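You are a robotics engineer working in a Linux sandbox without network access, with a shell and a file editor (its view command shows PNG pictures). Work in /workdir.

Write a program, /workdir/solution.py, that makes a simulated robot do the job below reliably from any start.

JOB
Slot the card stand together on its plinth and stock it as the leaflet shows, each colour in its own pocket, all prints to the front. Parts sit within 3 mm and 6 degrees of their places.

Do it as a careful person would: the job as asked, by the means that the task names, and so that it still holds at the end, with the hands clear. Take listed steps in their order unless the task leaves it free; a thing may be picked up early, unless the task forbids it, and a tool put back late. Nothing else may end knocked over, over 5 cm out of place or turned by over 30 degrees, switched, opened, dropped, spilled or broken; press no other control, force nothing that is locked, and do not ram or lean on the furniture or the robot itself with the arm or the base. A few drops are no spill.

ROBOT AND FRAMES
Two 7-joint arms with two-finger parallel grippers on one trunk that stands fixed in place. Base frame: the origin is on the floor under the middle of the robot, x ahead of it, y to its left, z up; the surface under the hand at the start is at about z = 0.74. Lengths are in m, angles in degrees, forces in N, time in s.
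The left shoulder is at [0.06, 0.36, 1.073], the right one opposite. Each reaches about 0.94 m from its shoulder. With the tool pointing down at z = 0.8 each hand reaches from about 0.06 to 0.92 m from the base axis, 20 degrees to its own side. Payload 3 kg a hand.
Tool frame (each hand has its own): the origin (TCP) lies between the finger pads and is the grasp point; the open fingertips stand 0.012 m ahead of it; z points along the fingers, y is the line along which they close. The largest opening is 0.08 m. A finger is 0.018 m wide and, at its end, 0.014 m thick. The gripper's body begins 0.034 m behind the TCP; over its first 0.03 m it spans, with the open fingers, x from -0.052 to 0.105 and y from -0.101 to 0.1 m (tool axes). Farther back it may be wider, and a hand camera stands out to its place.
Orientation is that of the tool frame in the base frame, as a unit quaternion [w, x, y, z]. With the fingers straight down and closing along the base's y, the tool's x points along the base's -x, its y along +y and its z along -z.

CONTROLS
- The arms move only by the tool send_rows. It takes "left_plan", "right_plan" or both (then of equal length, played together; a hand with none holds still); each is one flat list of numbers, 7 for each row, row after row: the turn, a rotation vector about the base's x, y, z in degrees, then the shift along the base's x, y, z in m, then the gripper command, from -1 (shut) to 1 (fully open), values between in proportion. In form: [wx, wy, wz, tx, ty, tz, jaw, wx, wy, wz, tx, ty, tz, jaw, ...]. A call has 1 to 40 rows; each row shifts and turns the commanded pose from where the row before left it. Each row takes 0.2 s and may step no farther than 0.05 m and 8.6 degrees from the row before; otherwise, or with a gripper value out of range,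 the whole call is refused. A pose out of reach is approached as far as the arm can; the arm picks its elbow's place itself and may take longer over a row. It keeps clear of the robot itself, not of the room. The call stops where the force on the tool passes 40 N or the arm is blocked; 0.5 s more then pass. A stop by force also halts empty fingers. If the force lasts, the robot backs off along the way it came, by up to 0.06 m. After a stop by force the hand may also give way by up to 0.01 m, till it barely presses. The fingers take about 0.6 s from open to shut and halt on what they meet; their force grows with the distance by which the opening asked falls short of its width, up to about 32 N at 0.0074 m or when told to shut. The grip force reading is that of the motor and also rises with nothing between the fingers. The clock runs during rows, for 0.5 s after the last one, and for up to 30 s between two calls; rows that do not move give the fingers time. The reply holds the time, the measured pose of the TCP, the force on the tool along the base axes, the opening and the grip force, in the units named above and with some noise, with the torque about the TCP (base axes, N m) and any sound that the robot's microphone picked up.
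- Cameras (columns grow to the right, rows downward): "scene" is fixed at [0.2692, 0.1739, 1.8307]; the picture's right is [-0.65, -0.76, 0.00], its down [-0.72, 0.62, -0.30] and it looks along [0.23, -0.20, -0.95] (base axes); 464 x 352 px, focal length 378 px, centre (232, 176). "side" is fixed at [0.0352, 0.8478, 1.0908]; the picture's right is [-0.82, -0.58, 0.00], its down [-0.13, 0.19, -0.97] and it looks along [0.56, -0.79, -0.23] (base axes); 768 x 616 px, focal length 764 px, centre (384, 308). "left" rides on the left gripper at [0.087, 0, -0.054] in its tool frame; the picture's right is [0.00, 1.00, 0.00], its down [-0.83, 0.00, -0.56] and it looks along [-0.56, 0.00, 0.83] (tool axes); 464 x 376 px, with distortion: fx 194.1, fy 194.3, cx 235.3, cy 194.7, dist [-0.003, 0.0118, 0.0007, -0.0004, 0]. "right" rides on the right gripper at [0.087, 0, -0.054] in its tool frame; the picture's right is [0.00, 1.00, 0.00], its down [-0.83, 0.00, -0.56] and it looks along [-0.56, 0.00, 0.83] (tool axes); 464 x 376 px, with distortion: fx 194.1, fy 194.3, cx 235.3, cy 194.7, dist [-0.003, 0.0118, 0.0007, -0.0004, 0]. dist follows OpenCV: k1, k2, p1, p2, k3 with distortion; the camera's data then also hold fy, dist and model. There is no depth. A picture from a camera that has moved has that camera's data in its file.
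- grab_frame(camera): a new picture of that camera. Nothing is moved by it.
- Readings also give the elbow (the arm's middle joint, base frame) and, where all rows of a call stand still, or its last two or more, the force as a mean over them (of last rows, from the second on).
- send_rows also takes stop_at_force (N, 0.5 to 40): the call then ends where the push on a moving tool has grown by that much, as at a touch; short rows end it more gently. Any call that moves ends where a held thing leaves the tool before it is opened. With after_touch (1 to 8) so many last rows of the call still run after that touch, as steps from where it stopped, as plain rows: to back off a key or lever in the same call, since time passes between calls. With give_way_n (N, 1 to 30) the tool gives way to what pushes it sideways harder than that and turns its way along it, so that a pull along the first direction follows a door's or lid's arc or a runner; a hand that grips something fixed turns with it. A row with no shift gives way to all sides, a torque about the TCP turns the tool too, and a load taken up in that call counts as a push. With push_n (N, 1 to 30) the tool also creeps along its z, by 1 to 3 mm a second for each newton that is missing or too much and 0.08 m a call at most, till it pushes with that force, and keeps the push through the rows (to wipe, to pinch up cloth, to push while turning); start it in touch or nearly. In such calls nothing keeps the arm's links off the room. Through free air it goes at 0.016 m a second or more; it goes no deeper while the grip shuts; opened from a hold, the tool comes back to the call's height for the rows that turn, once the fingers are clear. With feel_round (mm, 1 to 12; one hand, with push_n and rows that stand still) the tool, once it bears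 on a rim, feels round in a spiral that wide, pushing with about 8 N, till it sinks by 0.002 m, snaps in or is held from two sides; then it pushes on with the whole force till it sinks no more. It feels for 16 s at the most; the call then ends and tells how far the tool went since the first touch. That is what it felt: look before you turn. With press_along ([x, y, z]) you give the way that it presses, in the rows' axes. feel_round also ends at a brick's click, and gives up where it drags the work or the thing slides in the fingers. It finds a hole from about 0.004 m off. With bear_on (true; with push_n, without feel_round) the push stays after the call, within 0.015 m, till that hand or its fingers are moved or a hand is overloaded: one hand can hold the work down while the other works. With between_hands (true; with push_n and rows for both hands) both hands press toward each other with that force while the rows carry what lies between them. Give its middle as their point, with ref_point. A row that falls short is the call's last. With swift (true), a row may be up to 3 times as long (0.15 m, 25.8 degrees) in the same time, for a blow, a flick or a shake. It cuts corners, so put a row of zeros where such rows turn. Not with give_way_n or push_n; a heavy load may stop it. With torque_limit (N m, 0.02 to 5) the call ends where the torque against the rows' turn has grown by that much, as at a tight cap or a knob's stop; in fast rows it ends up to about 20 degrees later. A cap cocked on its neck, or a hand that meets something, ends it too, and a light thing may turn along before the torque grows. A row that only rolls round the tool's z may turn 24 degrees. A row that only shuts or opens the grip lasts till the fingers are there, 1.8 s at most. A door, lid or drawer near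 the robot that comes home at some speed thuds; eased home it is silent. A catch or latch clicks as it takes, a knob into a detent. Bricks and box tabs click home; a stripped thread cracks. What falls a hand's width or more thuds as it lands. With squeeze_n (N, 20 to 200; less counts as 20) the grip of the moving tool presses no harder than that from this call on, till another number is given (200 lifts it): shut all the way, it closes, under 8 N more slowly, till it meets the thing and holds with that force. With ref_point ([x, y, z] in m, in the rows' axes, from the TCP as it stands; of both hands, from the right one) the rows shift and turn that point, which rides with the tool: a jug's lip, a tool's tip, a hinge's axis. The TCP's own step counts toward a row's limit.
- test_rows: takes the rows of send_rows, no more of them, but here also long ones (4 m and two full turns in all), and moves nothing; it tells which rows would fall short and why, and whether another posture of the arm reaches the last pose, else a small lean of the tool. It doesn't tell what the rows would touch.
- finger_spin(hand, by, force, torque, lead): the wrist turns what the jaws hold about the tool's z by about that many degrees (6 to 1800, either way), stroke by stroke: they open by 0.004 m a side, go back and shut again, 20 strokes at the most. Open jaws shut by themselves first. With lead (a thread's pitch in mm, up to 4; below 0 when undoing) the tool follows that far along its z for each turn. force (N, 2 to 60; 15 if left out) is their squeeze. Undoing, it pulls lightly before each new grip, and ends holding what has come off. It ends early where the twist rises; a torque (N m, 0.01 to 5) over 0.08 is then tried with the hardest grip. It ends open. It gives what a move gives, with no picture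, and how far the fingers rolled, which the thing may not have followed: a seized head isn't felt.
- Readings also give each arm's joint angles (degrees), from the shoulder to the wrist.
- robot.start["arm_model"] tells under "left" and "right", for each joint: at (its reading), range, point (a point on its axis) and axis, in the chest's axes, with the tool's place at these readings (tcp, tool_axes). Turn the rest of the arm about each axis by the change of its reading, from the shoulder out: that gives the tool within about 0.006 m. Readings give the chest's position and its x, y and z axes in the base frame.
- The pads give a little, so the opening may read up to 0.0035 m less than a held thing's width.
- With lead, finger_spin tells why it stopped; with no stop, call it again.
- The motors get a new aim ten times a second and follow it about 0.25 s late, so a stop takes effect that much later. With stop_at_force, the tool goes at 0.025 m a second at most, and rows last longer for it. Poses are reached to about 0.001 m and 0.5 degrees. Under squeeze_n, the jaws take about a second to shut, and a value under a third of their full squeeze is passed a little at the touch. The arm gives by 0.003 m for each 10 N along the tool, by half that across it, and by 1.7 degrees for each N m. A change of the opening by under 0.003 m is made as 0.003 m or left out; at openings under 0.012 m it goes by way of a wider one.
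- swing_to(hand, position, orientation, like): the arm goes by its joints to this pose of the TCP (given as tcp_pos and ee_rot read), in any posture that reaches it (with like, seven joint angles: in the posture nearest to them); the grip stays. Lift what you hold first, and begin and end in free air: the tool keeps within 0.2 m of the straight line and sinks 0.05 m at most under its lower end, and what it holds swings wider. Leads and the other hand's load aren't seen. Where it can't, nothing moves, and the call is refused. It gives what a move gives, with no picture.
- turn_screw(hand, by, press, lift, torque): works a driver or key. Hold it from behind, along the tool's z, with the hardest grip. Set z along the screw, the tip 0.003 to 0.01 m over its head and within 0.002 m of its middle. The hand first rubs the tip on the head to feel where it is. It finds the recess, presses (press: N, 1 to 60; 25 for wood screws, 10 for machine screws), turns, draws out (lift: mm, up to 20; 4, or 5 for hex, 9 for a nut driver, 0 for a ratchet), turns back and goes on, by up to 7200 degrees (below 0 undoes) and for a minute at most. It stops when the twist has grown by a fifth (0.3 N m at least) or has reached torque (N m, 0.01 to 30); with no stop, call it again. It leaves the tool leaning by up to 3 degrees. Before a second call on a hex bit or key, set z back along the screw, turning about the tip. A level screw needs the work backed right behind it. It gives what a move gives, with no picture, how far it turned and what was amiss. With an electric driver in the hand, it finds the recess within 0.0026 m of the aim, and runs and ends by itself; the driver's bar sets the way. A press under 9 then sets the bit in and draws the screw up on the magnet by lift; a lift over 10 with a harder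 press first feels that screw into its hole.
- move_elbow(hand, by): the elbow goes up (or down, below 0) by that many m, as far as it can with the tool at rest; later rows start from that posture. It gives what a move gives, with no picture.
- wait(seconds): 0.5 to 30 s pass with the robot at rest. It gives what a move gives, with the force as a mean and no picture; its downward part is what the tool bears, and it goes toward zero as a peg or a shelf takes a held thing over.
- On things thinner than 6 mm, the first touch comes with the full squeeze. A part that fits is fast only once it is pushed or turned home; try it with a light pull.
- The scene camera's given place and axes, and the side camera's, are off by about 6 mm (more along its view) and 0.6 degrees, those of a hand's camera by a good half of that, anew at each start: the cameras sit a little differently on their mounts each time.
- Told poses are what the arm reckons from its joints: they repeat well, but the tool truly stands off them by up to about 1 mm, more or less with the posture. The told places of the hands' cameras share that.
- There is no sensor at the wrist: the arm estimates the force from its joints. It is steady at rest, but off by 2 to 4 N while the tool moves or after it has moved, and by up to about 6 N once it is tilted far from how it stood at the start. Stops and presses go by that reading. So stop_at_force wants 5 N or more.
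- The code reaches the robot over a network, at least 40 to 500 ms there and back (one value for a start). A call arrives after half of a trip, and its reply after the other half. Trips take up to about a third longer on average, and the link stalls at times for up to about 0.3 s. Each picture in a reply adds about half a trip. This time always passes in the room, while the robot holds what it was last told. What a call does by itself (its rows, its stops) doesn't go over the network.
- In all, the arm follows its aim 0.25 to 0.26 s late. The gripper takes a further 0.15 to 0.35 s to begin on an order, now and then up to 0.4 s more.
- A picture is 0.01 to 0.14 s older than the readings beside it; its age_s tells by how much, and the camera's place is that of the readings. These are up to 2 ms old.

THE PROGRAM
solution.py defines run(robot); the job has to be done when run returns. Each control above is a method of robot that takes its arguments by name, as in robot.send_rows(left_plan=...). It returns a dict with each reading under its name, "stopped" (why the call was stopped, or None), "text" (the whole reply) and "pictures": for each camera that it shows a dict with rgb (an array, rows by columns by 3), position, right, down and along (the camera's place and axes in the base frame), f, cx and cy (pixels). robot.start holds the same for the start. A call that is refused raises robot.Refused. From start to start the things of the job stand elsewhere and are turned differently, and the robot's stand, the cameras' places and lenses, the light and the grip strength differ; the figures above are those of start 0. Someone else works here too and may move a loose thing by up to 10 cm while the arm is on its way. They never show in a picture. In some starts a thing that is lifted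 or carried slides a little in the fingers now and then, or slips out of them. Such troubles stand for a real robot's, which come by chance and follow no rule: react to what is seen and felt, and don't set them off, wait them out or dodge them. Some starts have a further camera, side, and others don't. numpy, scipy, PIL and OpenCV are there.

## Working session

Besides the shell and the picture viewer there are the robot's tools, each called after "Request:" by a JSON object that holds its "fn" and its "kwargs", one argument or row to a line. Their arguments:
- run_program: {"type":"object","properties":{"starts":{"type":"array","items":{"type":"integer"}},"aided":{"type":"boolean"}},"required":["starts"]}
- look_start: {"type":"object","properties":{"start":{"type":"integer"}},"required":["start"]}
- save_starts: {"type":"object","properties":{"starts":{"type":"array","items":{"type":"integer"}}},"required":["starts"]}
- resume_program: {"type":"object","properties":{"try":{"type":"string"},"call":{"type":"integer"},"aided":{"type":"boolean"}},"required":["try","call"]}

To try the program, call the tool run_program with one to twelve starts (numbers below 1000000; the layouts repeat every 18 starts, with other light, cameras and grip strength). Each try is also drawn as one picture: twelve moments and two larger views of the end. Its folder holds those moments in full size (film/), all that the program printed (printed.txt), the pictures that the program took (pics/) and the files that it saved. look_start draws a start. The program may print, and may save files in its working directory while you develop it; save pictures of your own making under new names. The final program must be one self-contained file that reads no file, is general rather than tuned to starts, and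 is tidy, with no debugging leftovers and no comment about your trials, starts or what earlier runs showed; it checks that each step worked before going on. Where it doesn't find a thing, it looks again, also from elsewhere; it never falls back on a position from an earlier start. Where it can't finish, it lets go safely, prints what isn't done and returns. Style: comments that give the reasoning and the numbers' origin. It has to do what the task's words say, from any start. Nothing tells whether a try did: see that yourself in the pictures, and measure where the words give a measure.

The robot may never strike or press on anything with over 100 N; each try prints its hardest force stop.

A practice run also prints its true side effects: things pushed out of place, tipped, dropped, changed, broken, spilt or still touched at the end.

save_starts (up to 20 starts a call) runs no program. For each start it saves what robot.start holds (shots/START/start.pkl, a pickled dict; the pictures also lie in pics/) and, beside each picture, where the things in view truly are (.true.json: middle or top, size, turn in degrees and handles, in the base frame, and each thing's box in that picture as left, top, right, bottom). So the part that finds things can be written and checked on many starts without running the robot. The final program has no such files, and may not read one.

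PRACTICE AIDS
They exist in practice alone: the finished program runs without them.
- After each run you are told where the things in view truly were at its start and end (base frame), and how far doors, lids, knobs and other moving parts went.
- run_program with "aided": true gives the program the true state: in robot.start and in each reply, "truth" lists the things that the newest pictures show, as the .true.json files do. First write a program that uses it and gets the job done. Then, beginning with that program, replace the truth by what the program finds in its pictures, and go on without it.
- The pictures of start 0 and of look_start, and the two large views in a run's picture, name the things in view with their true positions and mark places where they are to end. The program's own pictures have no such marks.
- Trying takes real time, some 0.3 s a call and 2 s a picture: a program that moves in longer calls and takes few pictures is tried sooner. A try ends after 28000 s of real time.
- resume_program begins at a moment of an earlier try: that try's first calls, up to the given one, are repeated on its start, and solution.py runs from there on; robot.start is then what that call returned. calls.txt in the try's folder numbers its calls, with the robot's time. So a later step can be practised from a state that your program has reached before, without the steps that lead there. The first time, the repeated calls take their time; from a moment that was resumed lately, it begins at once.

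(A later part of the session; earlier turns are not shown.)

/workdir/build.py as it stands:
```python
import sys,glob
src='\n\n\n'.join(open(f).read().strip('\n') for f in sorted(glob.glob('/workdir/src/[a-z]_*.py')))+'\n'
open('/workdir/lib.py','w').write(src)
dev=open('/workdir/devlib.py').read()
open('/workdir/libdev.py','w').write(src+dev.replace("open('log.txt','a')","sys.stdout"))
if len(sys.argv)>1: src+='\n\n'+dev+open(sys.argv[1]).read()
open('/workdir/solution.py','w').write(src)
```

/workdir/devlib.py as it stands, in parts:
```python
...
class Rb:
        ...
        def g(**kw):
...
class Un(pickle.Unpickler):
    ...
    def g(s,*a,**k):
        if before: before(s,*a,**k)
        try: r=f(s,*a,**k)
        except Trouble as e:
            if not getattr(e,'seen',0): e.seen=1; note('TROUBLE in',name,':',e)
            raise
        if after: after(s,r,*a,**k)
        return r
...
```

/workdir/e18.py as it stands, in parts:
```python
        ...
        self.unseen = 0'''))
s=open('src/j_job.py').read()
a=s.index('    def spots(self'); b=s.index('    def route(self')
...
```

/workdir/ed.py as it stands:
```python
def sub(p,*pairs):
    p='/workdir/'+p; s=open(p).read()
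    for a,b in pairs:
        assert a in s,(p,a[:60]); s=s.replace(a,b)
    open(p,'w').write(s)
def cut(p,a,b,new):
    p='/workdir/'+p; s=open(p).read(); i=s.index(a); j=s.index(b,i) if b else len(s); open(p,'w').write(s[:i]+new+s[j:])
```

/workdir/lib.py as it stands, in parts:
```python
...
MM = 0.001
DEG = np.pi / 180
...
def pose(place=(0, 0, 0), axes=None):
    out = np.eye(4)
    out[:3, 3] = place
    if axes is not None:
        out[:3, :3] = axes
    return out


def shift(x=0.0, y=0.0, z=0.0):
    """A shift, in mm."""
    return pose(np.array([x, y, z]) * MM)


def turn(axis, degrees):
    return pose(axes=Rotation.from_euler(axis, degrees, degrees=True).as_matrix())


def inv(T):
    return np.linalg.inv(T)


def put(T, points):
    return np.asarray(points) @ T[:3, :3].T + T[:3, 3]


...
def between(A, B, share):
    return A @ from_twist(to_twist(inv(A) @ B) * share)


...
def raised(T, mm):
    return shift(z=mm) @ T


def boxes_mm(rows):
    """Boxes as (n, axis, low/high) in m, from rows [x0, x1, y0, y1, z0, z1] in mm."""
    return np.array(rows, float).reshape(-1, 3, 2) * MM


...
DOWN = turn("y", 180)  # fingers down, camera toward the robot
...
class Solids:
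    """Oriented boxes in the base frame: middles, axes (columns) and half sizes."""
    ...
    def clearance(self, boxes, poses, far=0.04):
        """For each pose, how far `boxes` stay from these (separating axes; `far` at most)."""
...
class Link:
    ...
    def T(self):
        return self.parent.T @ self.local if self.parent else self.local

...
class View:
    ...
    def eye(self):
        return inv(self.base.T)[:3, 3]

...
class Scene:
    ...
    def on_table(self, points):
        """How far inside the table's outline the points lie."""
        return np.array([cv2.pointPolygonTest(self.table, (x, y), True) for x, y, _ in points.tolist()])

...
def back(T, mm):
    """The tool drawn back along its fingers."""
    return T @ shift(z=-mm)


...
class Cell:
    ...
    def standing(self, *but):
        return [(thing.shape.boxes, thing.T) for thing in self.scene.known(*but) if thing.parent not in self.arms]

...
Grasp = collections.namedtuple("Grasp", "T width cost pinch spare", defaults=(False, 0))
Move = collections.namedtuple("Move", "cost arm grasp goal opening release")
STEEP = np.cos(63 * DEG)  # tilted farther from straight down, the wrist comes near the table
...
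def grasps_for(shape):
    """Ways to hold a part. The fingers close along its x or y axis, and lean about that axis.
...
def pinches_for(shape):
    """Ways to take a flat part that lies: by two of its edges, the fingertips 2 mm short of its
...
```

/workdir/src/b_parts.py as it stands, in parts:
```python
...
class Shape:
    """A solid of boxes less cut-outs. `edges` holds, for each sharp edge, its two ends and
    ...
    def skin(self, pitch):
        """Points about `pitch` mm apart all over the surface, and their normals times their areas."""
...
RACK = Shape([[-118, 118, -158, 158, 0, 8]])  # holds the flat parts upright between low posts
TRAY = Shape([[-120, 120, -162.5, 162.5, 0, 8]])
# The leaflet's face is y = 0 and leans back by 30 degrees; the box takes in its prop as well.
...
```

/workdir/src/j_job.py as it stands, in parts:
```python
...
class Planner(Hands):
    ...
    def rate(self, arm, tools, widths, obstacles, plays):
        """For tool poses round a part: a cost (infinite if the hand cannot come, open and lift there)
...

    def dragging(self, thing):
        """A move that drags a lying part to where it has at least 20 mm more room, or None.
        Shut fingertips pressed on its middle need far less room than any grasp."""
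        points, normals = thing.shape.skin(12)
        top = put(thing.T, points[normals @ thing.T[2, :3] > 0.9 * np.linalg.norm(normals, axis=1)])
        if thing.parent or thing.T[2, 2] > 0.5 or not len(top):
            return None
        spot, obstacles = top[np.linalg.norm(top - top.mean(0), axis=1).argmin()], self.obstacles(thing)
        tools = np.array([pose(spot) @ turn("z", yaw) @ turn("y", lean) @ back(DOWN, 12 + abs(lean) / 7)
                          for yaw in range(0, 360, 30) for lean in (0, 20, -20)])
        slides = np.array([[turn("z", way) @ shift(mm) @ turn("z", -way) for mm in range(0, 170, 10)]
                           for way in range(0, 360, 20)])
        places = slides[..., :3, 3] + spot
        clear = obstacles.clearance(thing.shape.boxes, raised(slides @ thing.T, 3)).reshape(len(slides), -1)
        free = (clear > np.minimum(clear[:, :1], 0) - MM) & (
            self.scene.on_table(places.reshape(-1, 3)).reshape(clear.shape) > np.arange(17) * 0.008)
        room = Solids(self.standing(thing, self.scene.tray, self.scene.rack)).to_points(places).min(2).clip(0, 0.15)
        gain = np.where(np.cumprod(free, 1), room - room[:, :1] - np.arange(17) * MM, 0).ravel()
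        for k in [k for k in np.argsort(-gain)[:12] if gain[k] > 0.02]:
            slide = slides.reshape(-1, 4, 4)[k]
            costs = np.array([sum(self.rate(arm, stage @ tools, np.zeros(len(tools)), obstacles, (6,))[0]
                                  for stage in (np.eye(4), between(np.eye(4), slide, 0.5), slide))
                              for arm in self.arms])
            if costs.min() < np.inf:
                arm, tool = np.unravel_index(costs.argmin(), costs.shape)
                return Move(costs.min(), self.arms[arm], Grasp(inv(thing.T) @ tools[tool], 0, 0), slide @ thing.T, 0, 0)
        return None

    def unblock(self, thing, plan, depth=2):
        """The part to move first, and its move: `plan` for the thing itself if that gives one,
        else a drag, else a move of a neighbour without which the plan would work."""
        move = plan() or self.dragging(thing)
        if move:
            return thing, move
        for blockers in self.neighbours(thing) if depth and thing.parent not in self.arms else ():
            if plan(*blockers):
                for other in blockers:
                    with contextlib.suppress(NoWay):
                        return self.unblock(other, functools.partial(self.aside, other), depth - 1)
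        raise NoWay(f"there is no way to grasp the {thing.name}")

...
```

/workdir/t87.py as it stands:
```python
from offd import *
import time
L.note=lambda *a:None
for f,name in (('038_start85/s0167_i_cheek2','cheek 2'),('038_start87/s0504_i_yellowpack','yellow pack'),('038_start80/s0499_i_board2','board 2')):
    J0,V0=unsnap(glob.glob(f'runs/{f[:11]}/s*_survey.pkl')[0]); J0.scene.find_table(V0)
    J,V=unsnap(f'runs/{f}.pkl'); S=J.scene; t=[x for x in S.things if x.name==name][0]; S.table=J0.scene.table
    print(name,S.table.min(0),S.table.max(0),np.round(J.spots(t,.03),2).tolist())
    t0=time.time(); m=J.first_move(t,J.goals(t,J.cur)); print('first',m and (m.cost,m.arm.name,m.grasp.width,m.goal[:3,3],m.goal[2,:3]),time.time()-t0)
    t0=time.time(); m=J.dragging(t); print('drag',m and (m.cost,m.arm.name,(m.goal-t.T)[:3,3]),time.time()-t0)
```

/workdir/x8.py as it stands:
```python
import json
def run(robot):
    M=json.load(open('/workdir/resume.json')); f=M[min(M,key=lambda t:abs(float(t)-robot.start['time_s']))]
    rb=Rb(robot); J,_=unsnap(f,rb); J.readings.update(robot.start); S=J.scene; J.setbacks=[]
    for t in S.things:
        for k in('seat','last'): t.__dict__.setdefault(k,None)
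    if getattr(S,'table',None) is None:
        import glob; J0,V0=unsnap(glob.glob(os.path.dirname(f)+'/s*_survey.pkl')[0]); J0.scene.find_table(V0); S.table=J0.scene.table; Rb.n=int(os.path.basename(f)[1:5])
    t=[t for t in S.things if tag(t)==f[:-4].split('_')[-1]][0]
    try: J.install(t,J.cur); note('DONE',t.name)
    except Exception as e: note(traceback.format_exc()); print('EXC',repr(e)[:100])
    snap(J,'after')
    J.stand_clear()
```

View /workdir/v/a.png

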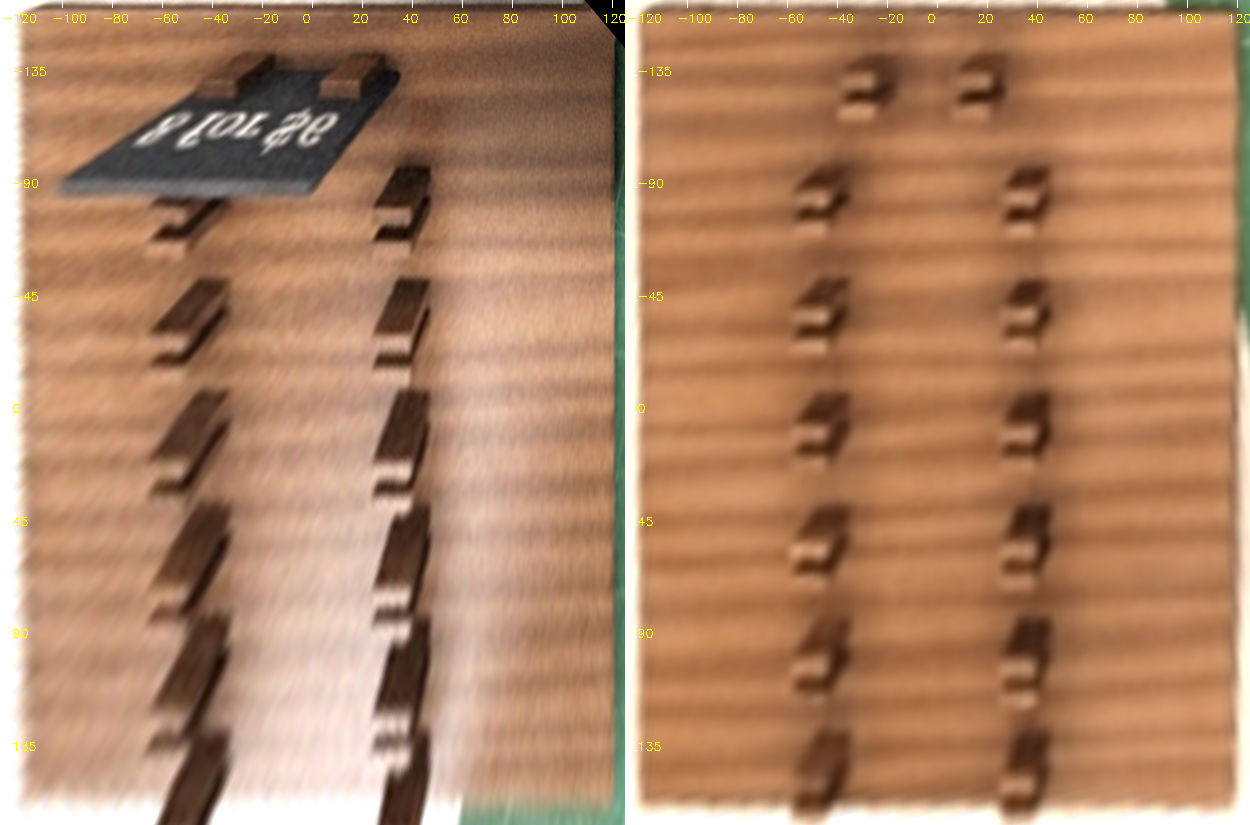

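```bash
cd /workdir; cat > e19.py <<'E'
from ed import sub
s=open('src/j_job.py').read()
a=s.index('    def dragging(self'); b=s.index('    def unblock(self')
s=s[:a]+'''    def slides(self, thing):
        """Shifts of 20 to 160 mm along the table, on which a part meets nothing."""
        obstacles = Solids(self.standing(thing) + [(RACK_POSTS, self.scene.rack.T)])
        found = []
        for way in np.arange(0, 360, 20) * DEG:
            shifts = np.array([shift(mm * np.cos(way), mm * np.sin(way)) for mm in range(0, 170, 10)])
            room = obstacles.clearance(thing.shape.boxes, raised(shifts @ thing.T, 3))
            inside = self.scene.on_table(put(thing.T, thing.shape.middle) + shifts[:, :3, 3])
            free = (room > min(room[0], 0) - MM) & (inside >= min(inside[0], 0.09))
            found += list(shifts[:np.argmin(np.r_[free, False])][2::2])
        return found

    def ease(self, thing, shifts, obstacles):
        """For each shift of a part, how many of about 50 grasps the arms could then get at."""
        grasps = [g for g in grasps_for(thing.shape) + pinches_for(thing.shape) if -(thing.T @ g.T)[2, 2] > STEEP]
        grasps = grasps[::len(grasps) // 100 * 2 + 1]
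        tools = np.array([T @ thing.T @ grasp.T for T in shifts for grasp in grasps]).reshape(-1, 4, 4)
        widths = np.tile([grasp.width + grasp.spare for grasp in grasps], len(shifts))
        costs = np.array([self.rate(arm, tools, widths, obstacles, (10,))[0] for arm in self.arms])
        return (costs < np.inf).reshape(2, len(shifts), len(grasps)).sum((0, 2))

    def dragging(self, thing):
        """A move that drags a lying part to where it is easier to grasp, or None.
        Shut fingertips pressed on its middle need far less room than any grasp."""
        points, normals = thing.shape.skin(12)
        top = put(thing.T, points[normals @ thing.T[2, :3] > 0.9 * np.linalg.norm(normals, axis=1)])
        if thing.parent or thing.T[2, 2] > 0.5 or not len(top):
            return None
        spot = top[np.linalg.norm(top - top.mean(0), axis=1).argmin()]
        tools = np.array([pose(spot) @ turn("z", yaw) @ turn("y", lean) @ back(DOWN, 12 + abs(lean) / 6)
                          for yaw in range(0, 360, 20) for lean in (0, 20, -20)])
        obstacles, shifts = self.obstacles(thing), np.array([np.eye(4)] + self.slides(thing))
        # Each 0.1 m of the way has to be worth another grasp.
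        gain = self.ease(thing, shifts, obstacles) - 10 * np.linalg.norm(shifts[:, :3, 3], axis=1)
        for slide in shifts[np.argsort(-gain)[:min((gain > gain[0]).sum(), 20)]]:
            costs = np.array([sum(self.rate(arm, between(np.eye(4), slide, share) @ tools, np.zeros(len(tools)),
                                            obstacles, (6,))[0] for share in (0, 0.33, 0.67, 1))
                              for arm in self.arms])
            if costs.min() < np.inf:
                arm, tool = np.unravel_index(costs.argmin(), costs.shape)
                return Move(0, self.arms[arm], Grasp(inv(thing.T) @ tools[tool], 0, 0), slide @ thing.T, 0, 0)
        return None

'''+s[b:]
open('src/j_job.py','w').write(s)
sub('src/b_parts.py',
('''TRAY = Shape(''','''RACK_POSTS = boxes_mm([[-47, 47, -142, 142, 8, 22]])  # the field that those stand in
TRAY = Shape('''))
E
python e19.py; python build.py x8.py; python t87.py
```

```text
cheek 2 [[ 0.29 -0.52]] [[0.9  0.62]] [[0.67, 0.08, 0.74], [0.8, 0.41, 0.74], [0.67, 0.2, 0.74], [0.67, -0.04, 0.74], [0.79, 0.53, 0.74], [0.41, -0.42, 0.74], [0.8, -0.4, 0.74]]
first None 0.09094071388244629
drag (0, 'left', array([-0.03, -0.03,  0.  ])) 0.3941471576690674
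yellow pack [[ 0.29 -0.62]] [[0.9  0.58]] [[0.67, -0.07, 0.74], [0.62, -0.22, 0.75], [0.68, 0.05, 0.74], [0.43, -0.51, 0.74], [0.38, -0.22, 0.75], [0.8, -0.27, 0.74], [0.8, 0.41, 0.74]]
first (np.float64(4.313752547552206), 'right', 76, array([ 0.43, -0.51,  0.75]), array([ 0., -1.,  0.])) 19.162976026535034
drag (0, 'right', array([ 0.04, -0.07,  0.  ])) 1.361480951309204
board 2 [[ 0.25 -0.57]] [[0.9  0.62]] [[0.62, -0.03, 0.74], [0.62, 0.17, 0.74], [0.68, -0.39, 0.74], [0.46, 0.2, 0.74], [0.8, -0.36, 0.74], [0.34, 0.2, 0.74], [0.76, 0.48, 0.74]]
first None 25.53736162185669
drag None 0.0998373031616211
```

```bash
cd /workdir; ls; wc -l src/*.py; cat resume.json; cat x8.py
```

```text
__pycache__
b0_flat.txt
bench.py
build.py
cal0.pkl
cal1.pkl
chk.py
core0.py
data
det.sh
dev.py
devlib.py
e1.py
e10.py
e11.py
e12.py
e13.py
e14.py
e15.py
e16.py
e17.py
e18.py
e19.py
e2.py
e3.py
e4.py
e5.py
e6.py
e7.py
e8.py
e9.py
ed.py
faces.pkl
ins.sh
lg.sh
lib.py
libdev.py
log0.pkl
log1.pkl
m1.py
m2.py
meas.py
off.py
offd.py
par.sh
pics
resume.json
rs.py
runs
sh.sh
shots
sizes.py
sl.sh
smoke.py
solution.py
src
src_bak1
src_bak2
src_bak3
src_bak4
src_bak5
src_bak6
src_bak7
src_bak8
start0
t.py
t10.py
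t11.py
t12.py
t13.py
t14.py
t15.py
t16.py
t17.py
t18.py
t19.py
t2.py
t20.py
t21.py
t22.py
t23.py
t24.py
t25.py
t26.py
t27.py
t28.py
t3.py
t30.py
t31.py
t32.py
t33.py
t34.py
t35.py
t36.py
t37.py
t38.py
t39.py
t4.py
t40.py
t41.py
t42.py
t43.py
t44.py
t45.py
t46.py
t5.py
t6.py
t69.py
t7.py
t8.py
t85.py
t87.py
t9.py
t_det.py
tools.py
tpost.py
tr.sh
ttab.py
v
vend.py
vm.py
vo.py
vs.py
vv.py
x1.py
x2.py
x3.py
x4.py
x5.py
x6.py
x7.py
x8.py
x_collect.py
    82 src/a_head.py
   125 src/b_parts.py
   138 src/c_body.py
   234 src/d_sight.py
   462 src/e_find.py
   102 src/f_arm.py
   244 src/g_cell.py
    75 src/h_plan.py
   252 src/i_watch.py
   765 src/j_job.py
  2479 total
{"666.5": "/workdir/runs/028_start61/s0412_adv_pricesign.pkl", "593.3": "/workdir/runs/028_start63/s0387_adv_pricesign.pkl", "369.1": "/workdir/runs/023_start43/s0203_adv_board3.pkl", "1187.1": "/workdir/runs/023_start49/s0567_adv_pricesign.pkl", "1172.6": "/workdir/runs/027_start55/s0590_adv_pricesign.pkl", "642.4": "/workdir/runs/036_start69/s0352_adv_shelf3.pkl", "308.3": "/workdir/runs/038_start85/s0167_adv_cheek2.pkl", "846.3": "/workdir/runs/038_start87/s0504_adv_yellowpack.pkl"}import json
def run(robot):
    M=json.load(open('/workdir/resume.json')); f=M[min(M,key=lambda t:abs(float(t)-robot.start['time_s']))]
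    rb=Rb(robot); J,_=unsnap(f,rb); J.readings.update(robot.start); S=J.scene; J.setbacks=[]
    for t in S.things:
        for k in('seat','last'): t.__dict__.setdefault(k,None)
    if getattr(S,'table',None) is None:
        import glob; J0,V0=unsnap(glob.glob(os.path.dirname(f)+'/s*_survey.pkl')[0]); J0.scene.find_table(V0); S.table=J0.scene.table; Rb.n=int(os.path.basename(f)[1:5])
    t=[t for t in S.things if tag(t)==f[:-4].split('_')[-1]][0]
    try: J.install(t,J.cur); note('DONE',t.name)
    except Exception as e: note(traceback.format_exc()); print('EXC',repr(e)[:100])
    snap(J,'after')
    J.stand_clear()
```

```bash
cd /workdir; cat src/a_head.py src/b_parts.py src/c_body.py
```

```text
"""Slots the card stand together on its plinth and stocks it as its leaflet shows."""
import collections
import contextlib
import copy
import functools
import itertools

import cv2
import numpy as np
from scipy.spatial.transform import Rotation

MM = 0.001
DEG = np.pi / 180
TABLE = 0.74  # height of the table top, from the task
HANDS = ("left", "right")


# ---------------------------------------------------------------- poses (4 x 4 matrices)

def pose(place=(0, 0, 0), axes=None):
    out = np.eye(4)
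    out[:3, 3] = place
    if axes is not None:
        out[:3, :3] = axes
    return out


def shift(x=0.0, y=0.0, z=0.0):
    """A shift, in mm."""
    return pose(np.array([x, y, z]) * MM)


def turn(axis, degrees):
    return pose(axes=Rotation.from_euler(axis, degrees, degrees=True).as_matrix())


def inv(T):
    return np.linalg.inv(T)


def put(T, points):
    return np.asarray(points) @ T[:3, :3].T + T[:3, 3]


def from_twist(v):
    """The pose of a shift (m) and a rotation vector (rad); also for a stack of them."""
    v = np.asarray(v, float)
    out = np.zeros(v.shape[:-1] + (4, 4))
    out[..., :3, :3] = Rotation.from_rotvec(v[..., 3:].reshape(-1, 3)).as_matrix().reshape(v.shape[:-1] + (3, 3))
    out[..., :3, 3] = v[..., :3]
    out[..., 3, 3] = 1
    return out


def to_twist(T):
    return np.r_[T[:3, 3], Rotation.from_matrix(T[:3, :3]).as_rotvec()]


def apart(A, B):
    """Distance (mm) and angle (degrees) between two poses."""
    v = to_twist(inv(A) @ B)
    return np.linalg.norm(v[:3]) / MM, np.linalg.norm(v[3:]) / DEG


def between(A, B, share):
    return A @ from_twist(to_twist(inv(A) @ B) * share)


def heading(T):
    """Direction of the x axis, seen from above, in degrees."""
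    return np.arctan2(T[1, 0], T[0, 0]) / DEG


def raised(T, mm):
    return shift(z=mm) @ T


def boxes_mm(rows):
    """Boxes as (n, axis, low/high) in m, from rows [x0, x1, y0, y1, z0, z1] in mm."""
    return np.array(rows, float).reshape(-1, 3, 2) * MM


# ---------------------------------------------------------------- the parts
# Sizes are in mm, measured in close-ups of the hand cameras. In a part's own frame x points
# to the right, y to the rear and z up, as it is to stand in the finished stand.

class Shape:
    """A solid of boxes less cut-outs. `edges` holds, for each sharp edge, its two ends and
    the outward normals of the two faces that meet there."""

    def __init__(self, solid, cut=()):
        solid, cut = boxes_mm(solid), boxes_mm(cut)
        lines = [np.unique(np.round(np.r_[solid[:, a].ravel(), cut[:, a].ravel()], 8))
                 for a in range(3)]
        middles = np.stack(np.meshgrid(*[(g[1:] + g[:-1]) / 2 for g in lines], indexing="ij"), -1)

        def inside(boxes):
            m = middles[..., None, :]
            return ((m > boxes[:, :, 0]) & (m < boxes[:, :, 1])).all(-1).any(-1)

        full = inside(solid) & ~inside(cut)
        self.hull = solid
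        self.boxes = self._merge(full, lines)
        self.edges = self._sharp_edges(full, lines)
        self.low, self.high = solid[:, :, 0].min(0), solid[:, :, 1].max(0)
        self.middle = (self.low + self.high) / 2
        self.corners = self.edges[:, :2].reshape(-1, 3)

    def skin(self, pitch):
        """Points about `pitch` mm apart all over the surface, and their normals times their areas."""
        points, normals = [], []
        for box in self.boxes:
            size = box[:, 1] - box[:, 0]
            counts = np.ceil(size / (pitch * MM)).astype(int)
            for a, side in np.ndindex(3, 2):
                ticks = [box[i, 0] + (np.arange(n) + 0.5) * size[i] / n for i, n in enumerate(counts)]
                ticks[a] = box[a, side]
                face = np.stack(np.meshgrid(*ticks), -1).reshape(-1, 3)
                points.append(face)
                normals.append(np.tile(np.eye(3)[a] * (2 * side - 1) * size.prod() / size[a] / len(face),
                                       (len(face), 1)))
        points, normals = np.concatenate(points), np.concatenate(normals)
        bare = Solids([(self.boxes, np.eye(4))]).to_points(points + np.sign(normals) * 0.2 * MM).min(1) > 0
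        return points[bare], normals[bare]

    @staticmethod
    def _merge(full, lines):
        boxes, left = [], full.copy()
        for first in np.argwhere(full):
            if left[tuple(first)]:
                end = first + 1
                for a in range(3):
                    while end[a] < full.shape[a]:
                        end[a] += 1
                        if not full[tuple(map(slice, first, end))].all():
                            end[a] -= 1
                            break
                left[tuple(map(slice, first, end))] = False
                boxes.append([[lines[a][first[a]], lines[a][end[a]]] for a in range(3)])
        return np.array(boxes)

    @staticmethod
    def _sharp_edges(full, lines):
        # A grid line is an outer edge where just one of the four cells round it is solid.
        padded, edges = np.pad(full, 1), []
        for a in range(3):
            b, c = (a + 1) % 3, (a + 2) % 3
            cells = padded.transpose(a, b, c)
            for j, k in np.ndindex(len(lines[b]), len(lines[c])):
                last = None
                for i in range(len(lines[a]) - 1):
                    four = cells[i + 1, j:j + 2, k:k + 2]
                    normals = tuple(1 - 2 * np.argwhere(four)[0]) if four.sum() == 1 else None
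                    if normals and normals == last:
                        edges[-1][1, a] = lines[a][i + 1]
                    elif normals:
                        edge = np.zeros((4, 3))
                        edge[:2, a] = lines[a][i:i + 2]
                        edge[:2, b], edge[:2, c] = lines[b][j], lines[c][k]
                        edge[2, b], edge[3, c] = normals
                        edges.append(edge)
                    last = normals
        return np.array(edges)


CHEEK_X, CHEEK_Y = 70, 11  # middle of a long slot in the plinth
SIGN_Y = -74               # middle of the short slot
SLOT, SLOT_DEPTH = 2.9, 11  # half the width of every slot and notch; the parts are 5 mm thick
NOTCH_Y = (-54, -18, 18, 54)              # a cheek's notches, front to rear
NOTCH_FLOOR = (23.3, 23.3, 53.3, 83.3)
STEP_TOP = (37.3, 37.3, 67.3, 97.3, 109.3)  # front post, three steps, rear post
BOARD_HEIGHT = (58, 88, 88, 99.1)
BOARD_NOTCH = 10


def board_shape(height):
    shape = Shape([[-98, 98, -2.5, 2.5, 0, height]],
                  [[x - SLOT, x + SLOT, -2.5, 2.5, 0, BOARD_NOTCH] for x in (-CHEEK_X, CHEEK_X)])
    # The top corners are rounded over 6 mm, so no edge runs into them.
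    ends = shape.edges[:, :2]
    corner = (abs(ends[..., 0]) > 97 * MM) & (ends[..., 2] > (height - 1) * MM)
    along = np.sign(ends[:, ::-1] - ends)
    ends += along * corner[..., None] * 6 * MM
    shape.edges = shape.edges[~(corner.all(1) & (along[:, 0, 1] != 0))]
    return shape


PLINTH = Shape([[-100, 100, -89, 89, -16, 0]],
               [[x - SLOT, x + SLOT, CHEEK_Y - 68.4, CHEEK_Y + 68.4, -SLOT_DEPTH, 0]
                for x in (-CHEEK_X, CHEEK_X)]
               + [[-35.4, 35.4, SIGN_Y - SLOT, SIGN_Y + SLOT, -SLOT_DEPTH, 0]])
CHEEK = Shape([[-2.5, 2.5, a, b, 0, top]
               for a, b, top in zip((-68,) + NOTCH_Y, NOTCH_Y + (68,), STEP_TOP)],
              [[-2.5, 2.5, y - SLOT, y + SLOT, floor, 110] for y, floor in zip(NOTCH_Y, NOTCH_FLOOR)])
BOARDS = [board_shape(height) for height in BOARD_HEIGHT]
SIGN = Shape([[-35, 35, -2.5, 2.5, 0, 44]])
SHELF = Shape([[-90.5, 90.5, -14.7, 14.7, 0, 5], [-2.5, 2.5, -14.7, 14.7, 0, 60],
               [-90.5, -85.5, -14.7, 14.7, 0, 30], [85.5, 90.5, -14.7, 14.7, 0, 30]])
PACK = Shape([[-38, 38, -12, 12, -50, 50]])  # the print is on the face y = -12
RACK = Shape([[-118, 118, -158, 158, 0, 8]])  # holds the flat parts upright between low posts
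RACK_POSTS = boxes_mm([[-47, 47, -142, 142, 8, 22]])  # the field that those stand in
TRAY = Shape([[-120, 120, -162.5, 162.5, 0, 8]])
# The leaflet's face is y = 0 and leans back by 30 degrees; the box takes in its prop as well.
LEAFLET = Shape([[-211, 211, 0, 90, 0, 300]])
MAP_CELLS = [(x, z) for z in (35, 49, 63) for x in (85, 118)]  # front left ... rear right


# ---------------------------------------------------------------- the robot's body

DOWN = turn("y", 180)  # fingers down, camera toward the robot
# The hand camera in the tool frame, from the task.
CAMERA = pose([0.087, 0, -0.054], np.c_[[0, 1, 0], [-0.8278, 0, -0.5611], [-0.5611, 0, 0.8278]])
# The gripper in the tool frame: spans from the task, split into the palm with its chamfer,
# the flange, the camera and the camera's rod.
PALM = boxes_mm([[-44, 26, -101, 101, -46, -34], [-52, 32, -101, 101, -112, -42],
                 [-65, 65, -70, 70, -160, -112], [72, 106, -20, 20, -86, -41],
                 [30, 75, -9, 9, -112, -64]])


def finger_boxes(gap):
    """Both fingers at an opening in mm: 18 x 14 mm at the tip, 26 mm thick at the root."""
    g = gap / 2
    one = [[-9, 9, g, g + 14, -8, 12], [-10, 10, g, g + 21, -18, -8], [-11, 11, g + 1, g + 27, -40, -18]]
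    return boxes_mm(one + [[a, b, -d, -c, e, f] for a, b, c, d, e, f in one])


class Solids:
    """Oriented boxes in the base frame: middles, axes (columns) and half sizes."""

    def __init__(self, bodies):
        self.middle = np.concatenate([put(T, B.mean(2)) for B, T in bodies])
        self.axes = np.concatenate([np.tile(T[:3, :3], (len(B), 1, 1)) for B, T in bodies])
        self.half = np.concatenate([(B[:, :, 1] - B[:, :, 0]) / 2 for B, _ in bodies])

    @property
    def corners(self):
        signs = np.array(list(np.ndindex(2, 2, 2))) * 2 - 1
        return self.middle[:, None] + np.einsum("mij,mkj->mki", self.axes, signs * self.half[:, None])

    def to_points(self, points):
        """Distance from points (..., 3) to each box."""
        local = np.einsum("...mi,mij->...mj", points[..., None, :] - self.middle, self.axes)
        return np.linalg.norm(np.maximum(abs(local) - self.half, 0), axis=-1)

    def clearance(self, boxes, poses, far=0.04):
        """For each pose, how far `boxes` stay from these (separating axes; `far` at most)."""
        poses = np.asarray(poses).reshape(-1, 4, 4)
        middles = np.einsum("nij,bj->nbi", poses[:, :3, :3], boxes.mean(2)) + poses[:, None, :3, 3]
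        half = (boxes[:, :, 1] - boxes[:, :, 0]) / 2
        n, b, m = np.nonzero(self.to_points(middles) - np.linalg.norm(half, axis=1)[:, None] < far)
        own, other = poses[n, :3, :3].transpose(0, 2, 1), self.axes[m].transpose(0, 2, 1)
        crossed = np.cross(own[:, :, None], other[:, None]).reshape(-1, 9, 3)
        length = np.linalg.norm(crossed, axis=2, keepdims=True)
        lines = np.concatenate([own, other, np.where(length > 1e-4, crossed / (length + 1e-12), own[:, :1])], 1)
        gap = (abs(lines @ (middles[n, b] - self.middle[m])[..., None])
               - abs(lines @ poses[n, :3, :3]) @ half[b, :, None]
               - abs(lines @ self.axes[m]) @ self.half[m, :, None])
        out = np.full(len(poses), far)
        np.minimum.at(out, n, gap.max((1, 2)))
        return out

    def hide(self, points, eye):
        """Which of the points a box hides from the eye."""
        start = np.einsum("nmi,mij->nmj", points[:, None] - self.middle, self.axes)
        ray = np.einsum("mi,mij->mj", eye - self.middle, self.axes) - start
        ray[abs(ray) < 1e-9] = 1e-9
        a, b = (-self.half - start) / ray, (self.half - start) / ray
        enter, leave = np.minimum(a, b).max(2), np.maximum(a, b).min(2)
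        return ((enter < leave) & (leave > 0) & (enter < 1)).any(1)


class Kinematics:
    """One arm after robot.start["arm_model"], for stacks of postures (joint angles in rad)."""

    # Balls that cover the links, as (from joint, to joint, share of the way, bulge, radius).
    # The forearm meets the wrist from the side, and so bulges along the sixth joint's axis.
    BALLS = ([(1, 2, s, 0, 0.075) for s in (0, 0.5, 0.75, 1)] + [(3, 3, 0, 0, 0.085)]
             + [(3, 5, s, 0, 0.08) for s in (0.25, 0.45, 0.65, 0.85, 1)]
             + [(3, 5, 0.75, 0.065, 0.06), (3, 5, 1, 0.085, 0.062)])

    def __init__(self, model, chest):
        self.at = np.array(model["at"]) * DEG
        self.low, self.high = np.array(model["range"]).T * DEG
        self.points = put(chest, model["point"])
        axes = np.array(model["axis"]) @ chest[:3, :3].T
        self.axes = axes / np.linalg.norm(axes, axis=1, keepdims=True)
        self.home = chest @ pose(model["tcp"], Rotation.from_matrix(np.array(model["tool_axes"]).T).as_matrix())
        self.cross = np.cross(np.eye(3)[None], self.axes[:, None])
        self.side = np.sign(self.points[0, 1])  # 1 for the left arm, -1 for the right

    def chain(self, q):
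        """Tool poses, and each joint's point and axis."""
        q = np.atleast_2d(q) - self.at
        R, p = np.tile(np.eye(3), (len(q), 1, 1)), np.zeros((len(q), 3))
        points, axes = [], []
        for j, K in enumerate(self.cross):
            points.append(R @ self.points[j] + p)
            axes.append(R @ self.axes[j])
            angle = q[:, j, None, None]
            R = R @ (np.eye(3) + np.sin(angle) * K + (1 - np.cos(angle)) * (K @ K))
            p = points[-1] - R @ self.points[j]
        tool = np.tile(np.eye(4), (len(q), 1, 1))
        tool[:, :3, :3], tool[:, :3, 3] = R @ self.home[:3, :3], R @ self.home[:3, 3] + p
        return tool, np.stack(points, 1), np.stack(axes, 1)

    def balls(self, q):
        """Middles (n, balls, 3) and radii of the links, from the upper arm to the flange."""
        tool, points, axes = self.chain(q)
        middles = [points[:, a] + (points[:, b] - points[:, a]) * share - self.side * bulge * axes[:, 5]
                   for a, b, share, bulge, _ in self.BALLS]
        middles += [tool[:, :3, 3] - tool[:, :3, 2] * back for back in (0.17, 0.225)]
        return np.stack(middles, 1), np.array([ball[-1] for ball in self.BALLS] + [0.06, 0.065])

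    def solve(self, poses, seed=None):
        """Postures for tool poses, and the room (degrees) each leaves to its joint limits,
        which is below 0 where the pose is out of reach. Without a seed the elbow is up."""
        poses = np.asarray(poses).reshape(-1, 4, 4)
        if seed is None:
            q = np.tile(np.array([0, 15, 0, 120, 0, 45, 0]) * DEG, (len(poses), 1))
            wrist = poses[:, :3, 3] - 0.15 * poses[:, :3, 2] - self.points[0]
            q[:, 0] = -self.side * np.arctan2(wrist[:, 1], wrist[:, 0])
            twist = self.chain(q)[0][:, :3, :3].transpose(0, 2, 1) @ poses[:, :3, :3]
            roll = -self.side * np.arctan2(twist[:, 1, 0] - twist[:, 0, 1], twist[:, 0, 0] + twist[:, 1, 1])
            centre = (self.low[6] + self.high[6]) / 2
            q[:, 6] = (roll - centre + np.pi) % (2 * np.pi) + centre - np.pi
        else:
            q = np.broadcast_to(seed, (len(poses), 7)).copy()
        for step in range(24):
            tool, points, axes = self.chain(q)
            error = np.c_[poses[:, :3, 3] - tool[:, :3, 3], 0.3 * Rotation.from_matrix(
                poses[:, :3, :3] @ tool[:, :3, :3].transpose(0, 2, 1)).as_rotvec()]
            J = np.concatenate([np.cross(axes, tool[:, None, :3, 3] - points), 0.3 * axes], 2)
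            back = J @ np.linalg.inv(J.transpose(0, 2, 1) @ J + 2e-4 * np.eye(6))
            # The spare freedom keeps the elbow up and the joints 25 degrees off their limits.
            wish = np.maximum(self.low + 25 * DEG - q, 0) + np.minimum(self.high - 25 * DEG - q, 0)
            wish[:, 2] -= 0.25 * q[:, 2]
            wish *= step < 18 and seed is None
            move = (back @ (error - np.einsum("nj,njk->nk", wish, J))[..., None])[..., 0] + wish
            move *= np.minimum(1, 0.4 / (abs(move).max(1, keepdims=True) + 1e-9))
            q = np.clip(q + move, self.low, self.high)
        room = np.minimum(q - self.low, self.high - q)
        room[:, 3] = np.minimum(room[:, 3], q[:, 3] - 30 * DEG)  # at 27 degrees the arm is stretched
        return q, np.where(np.linalg.norm(error, axis=1) < MM, room.min(1) / DEG, -1)
```

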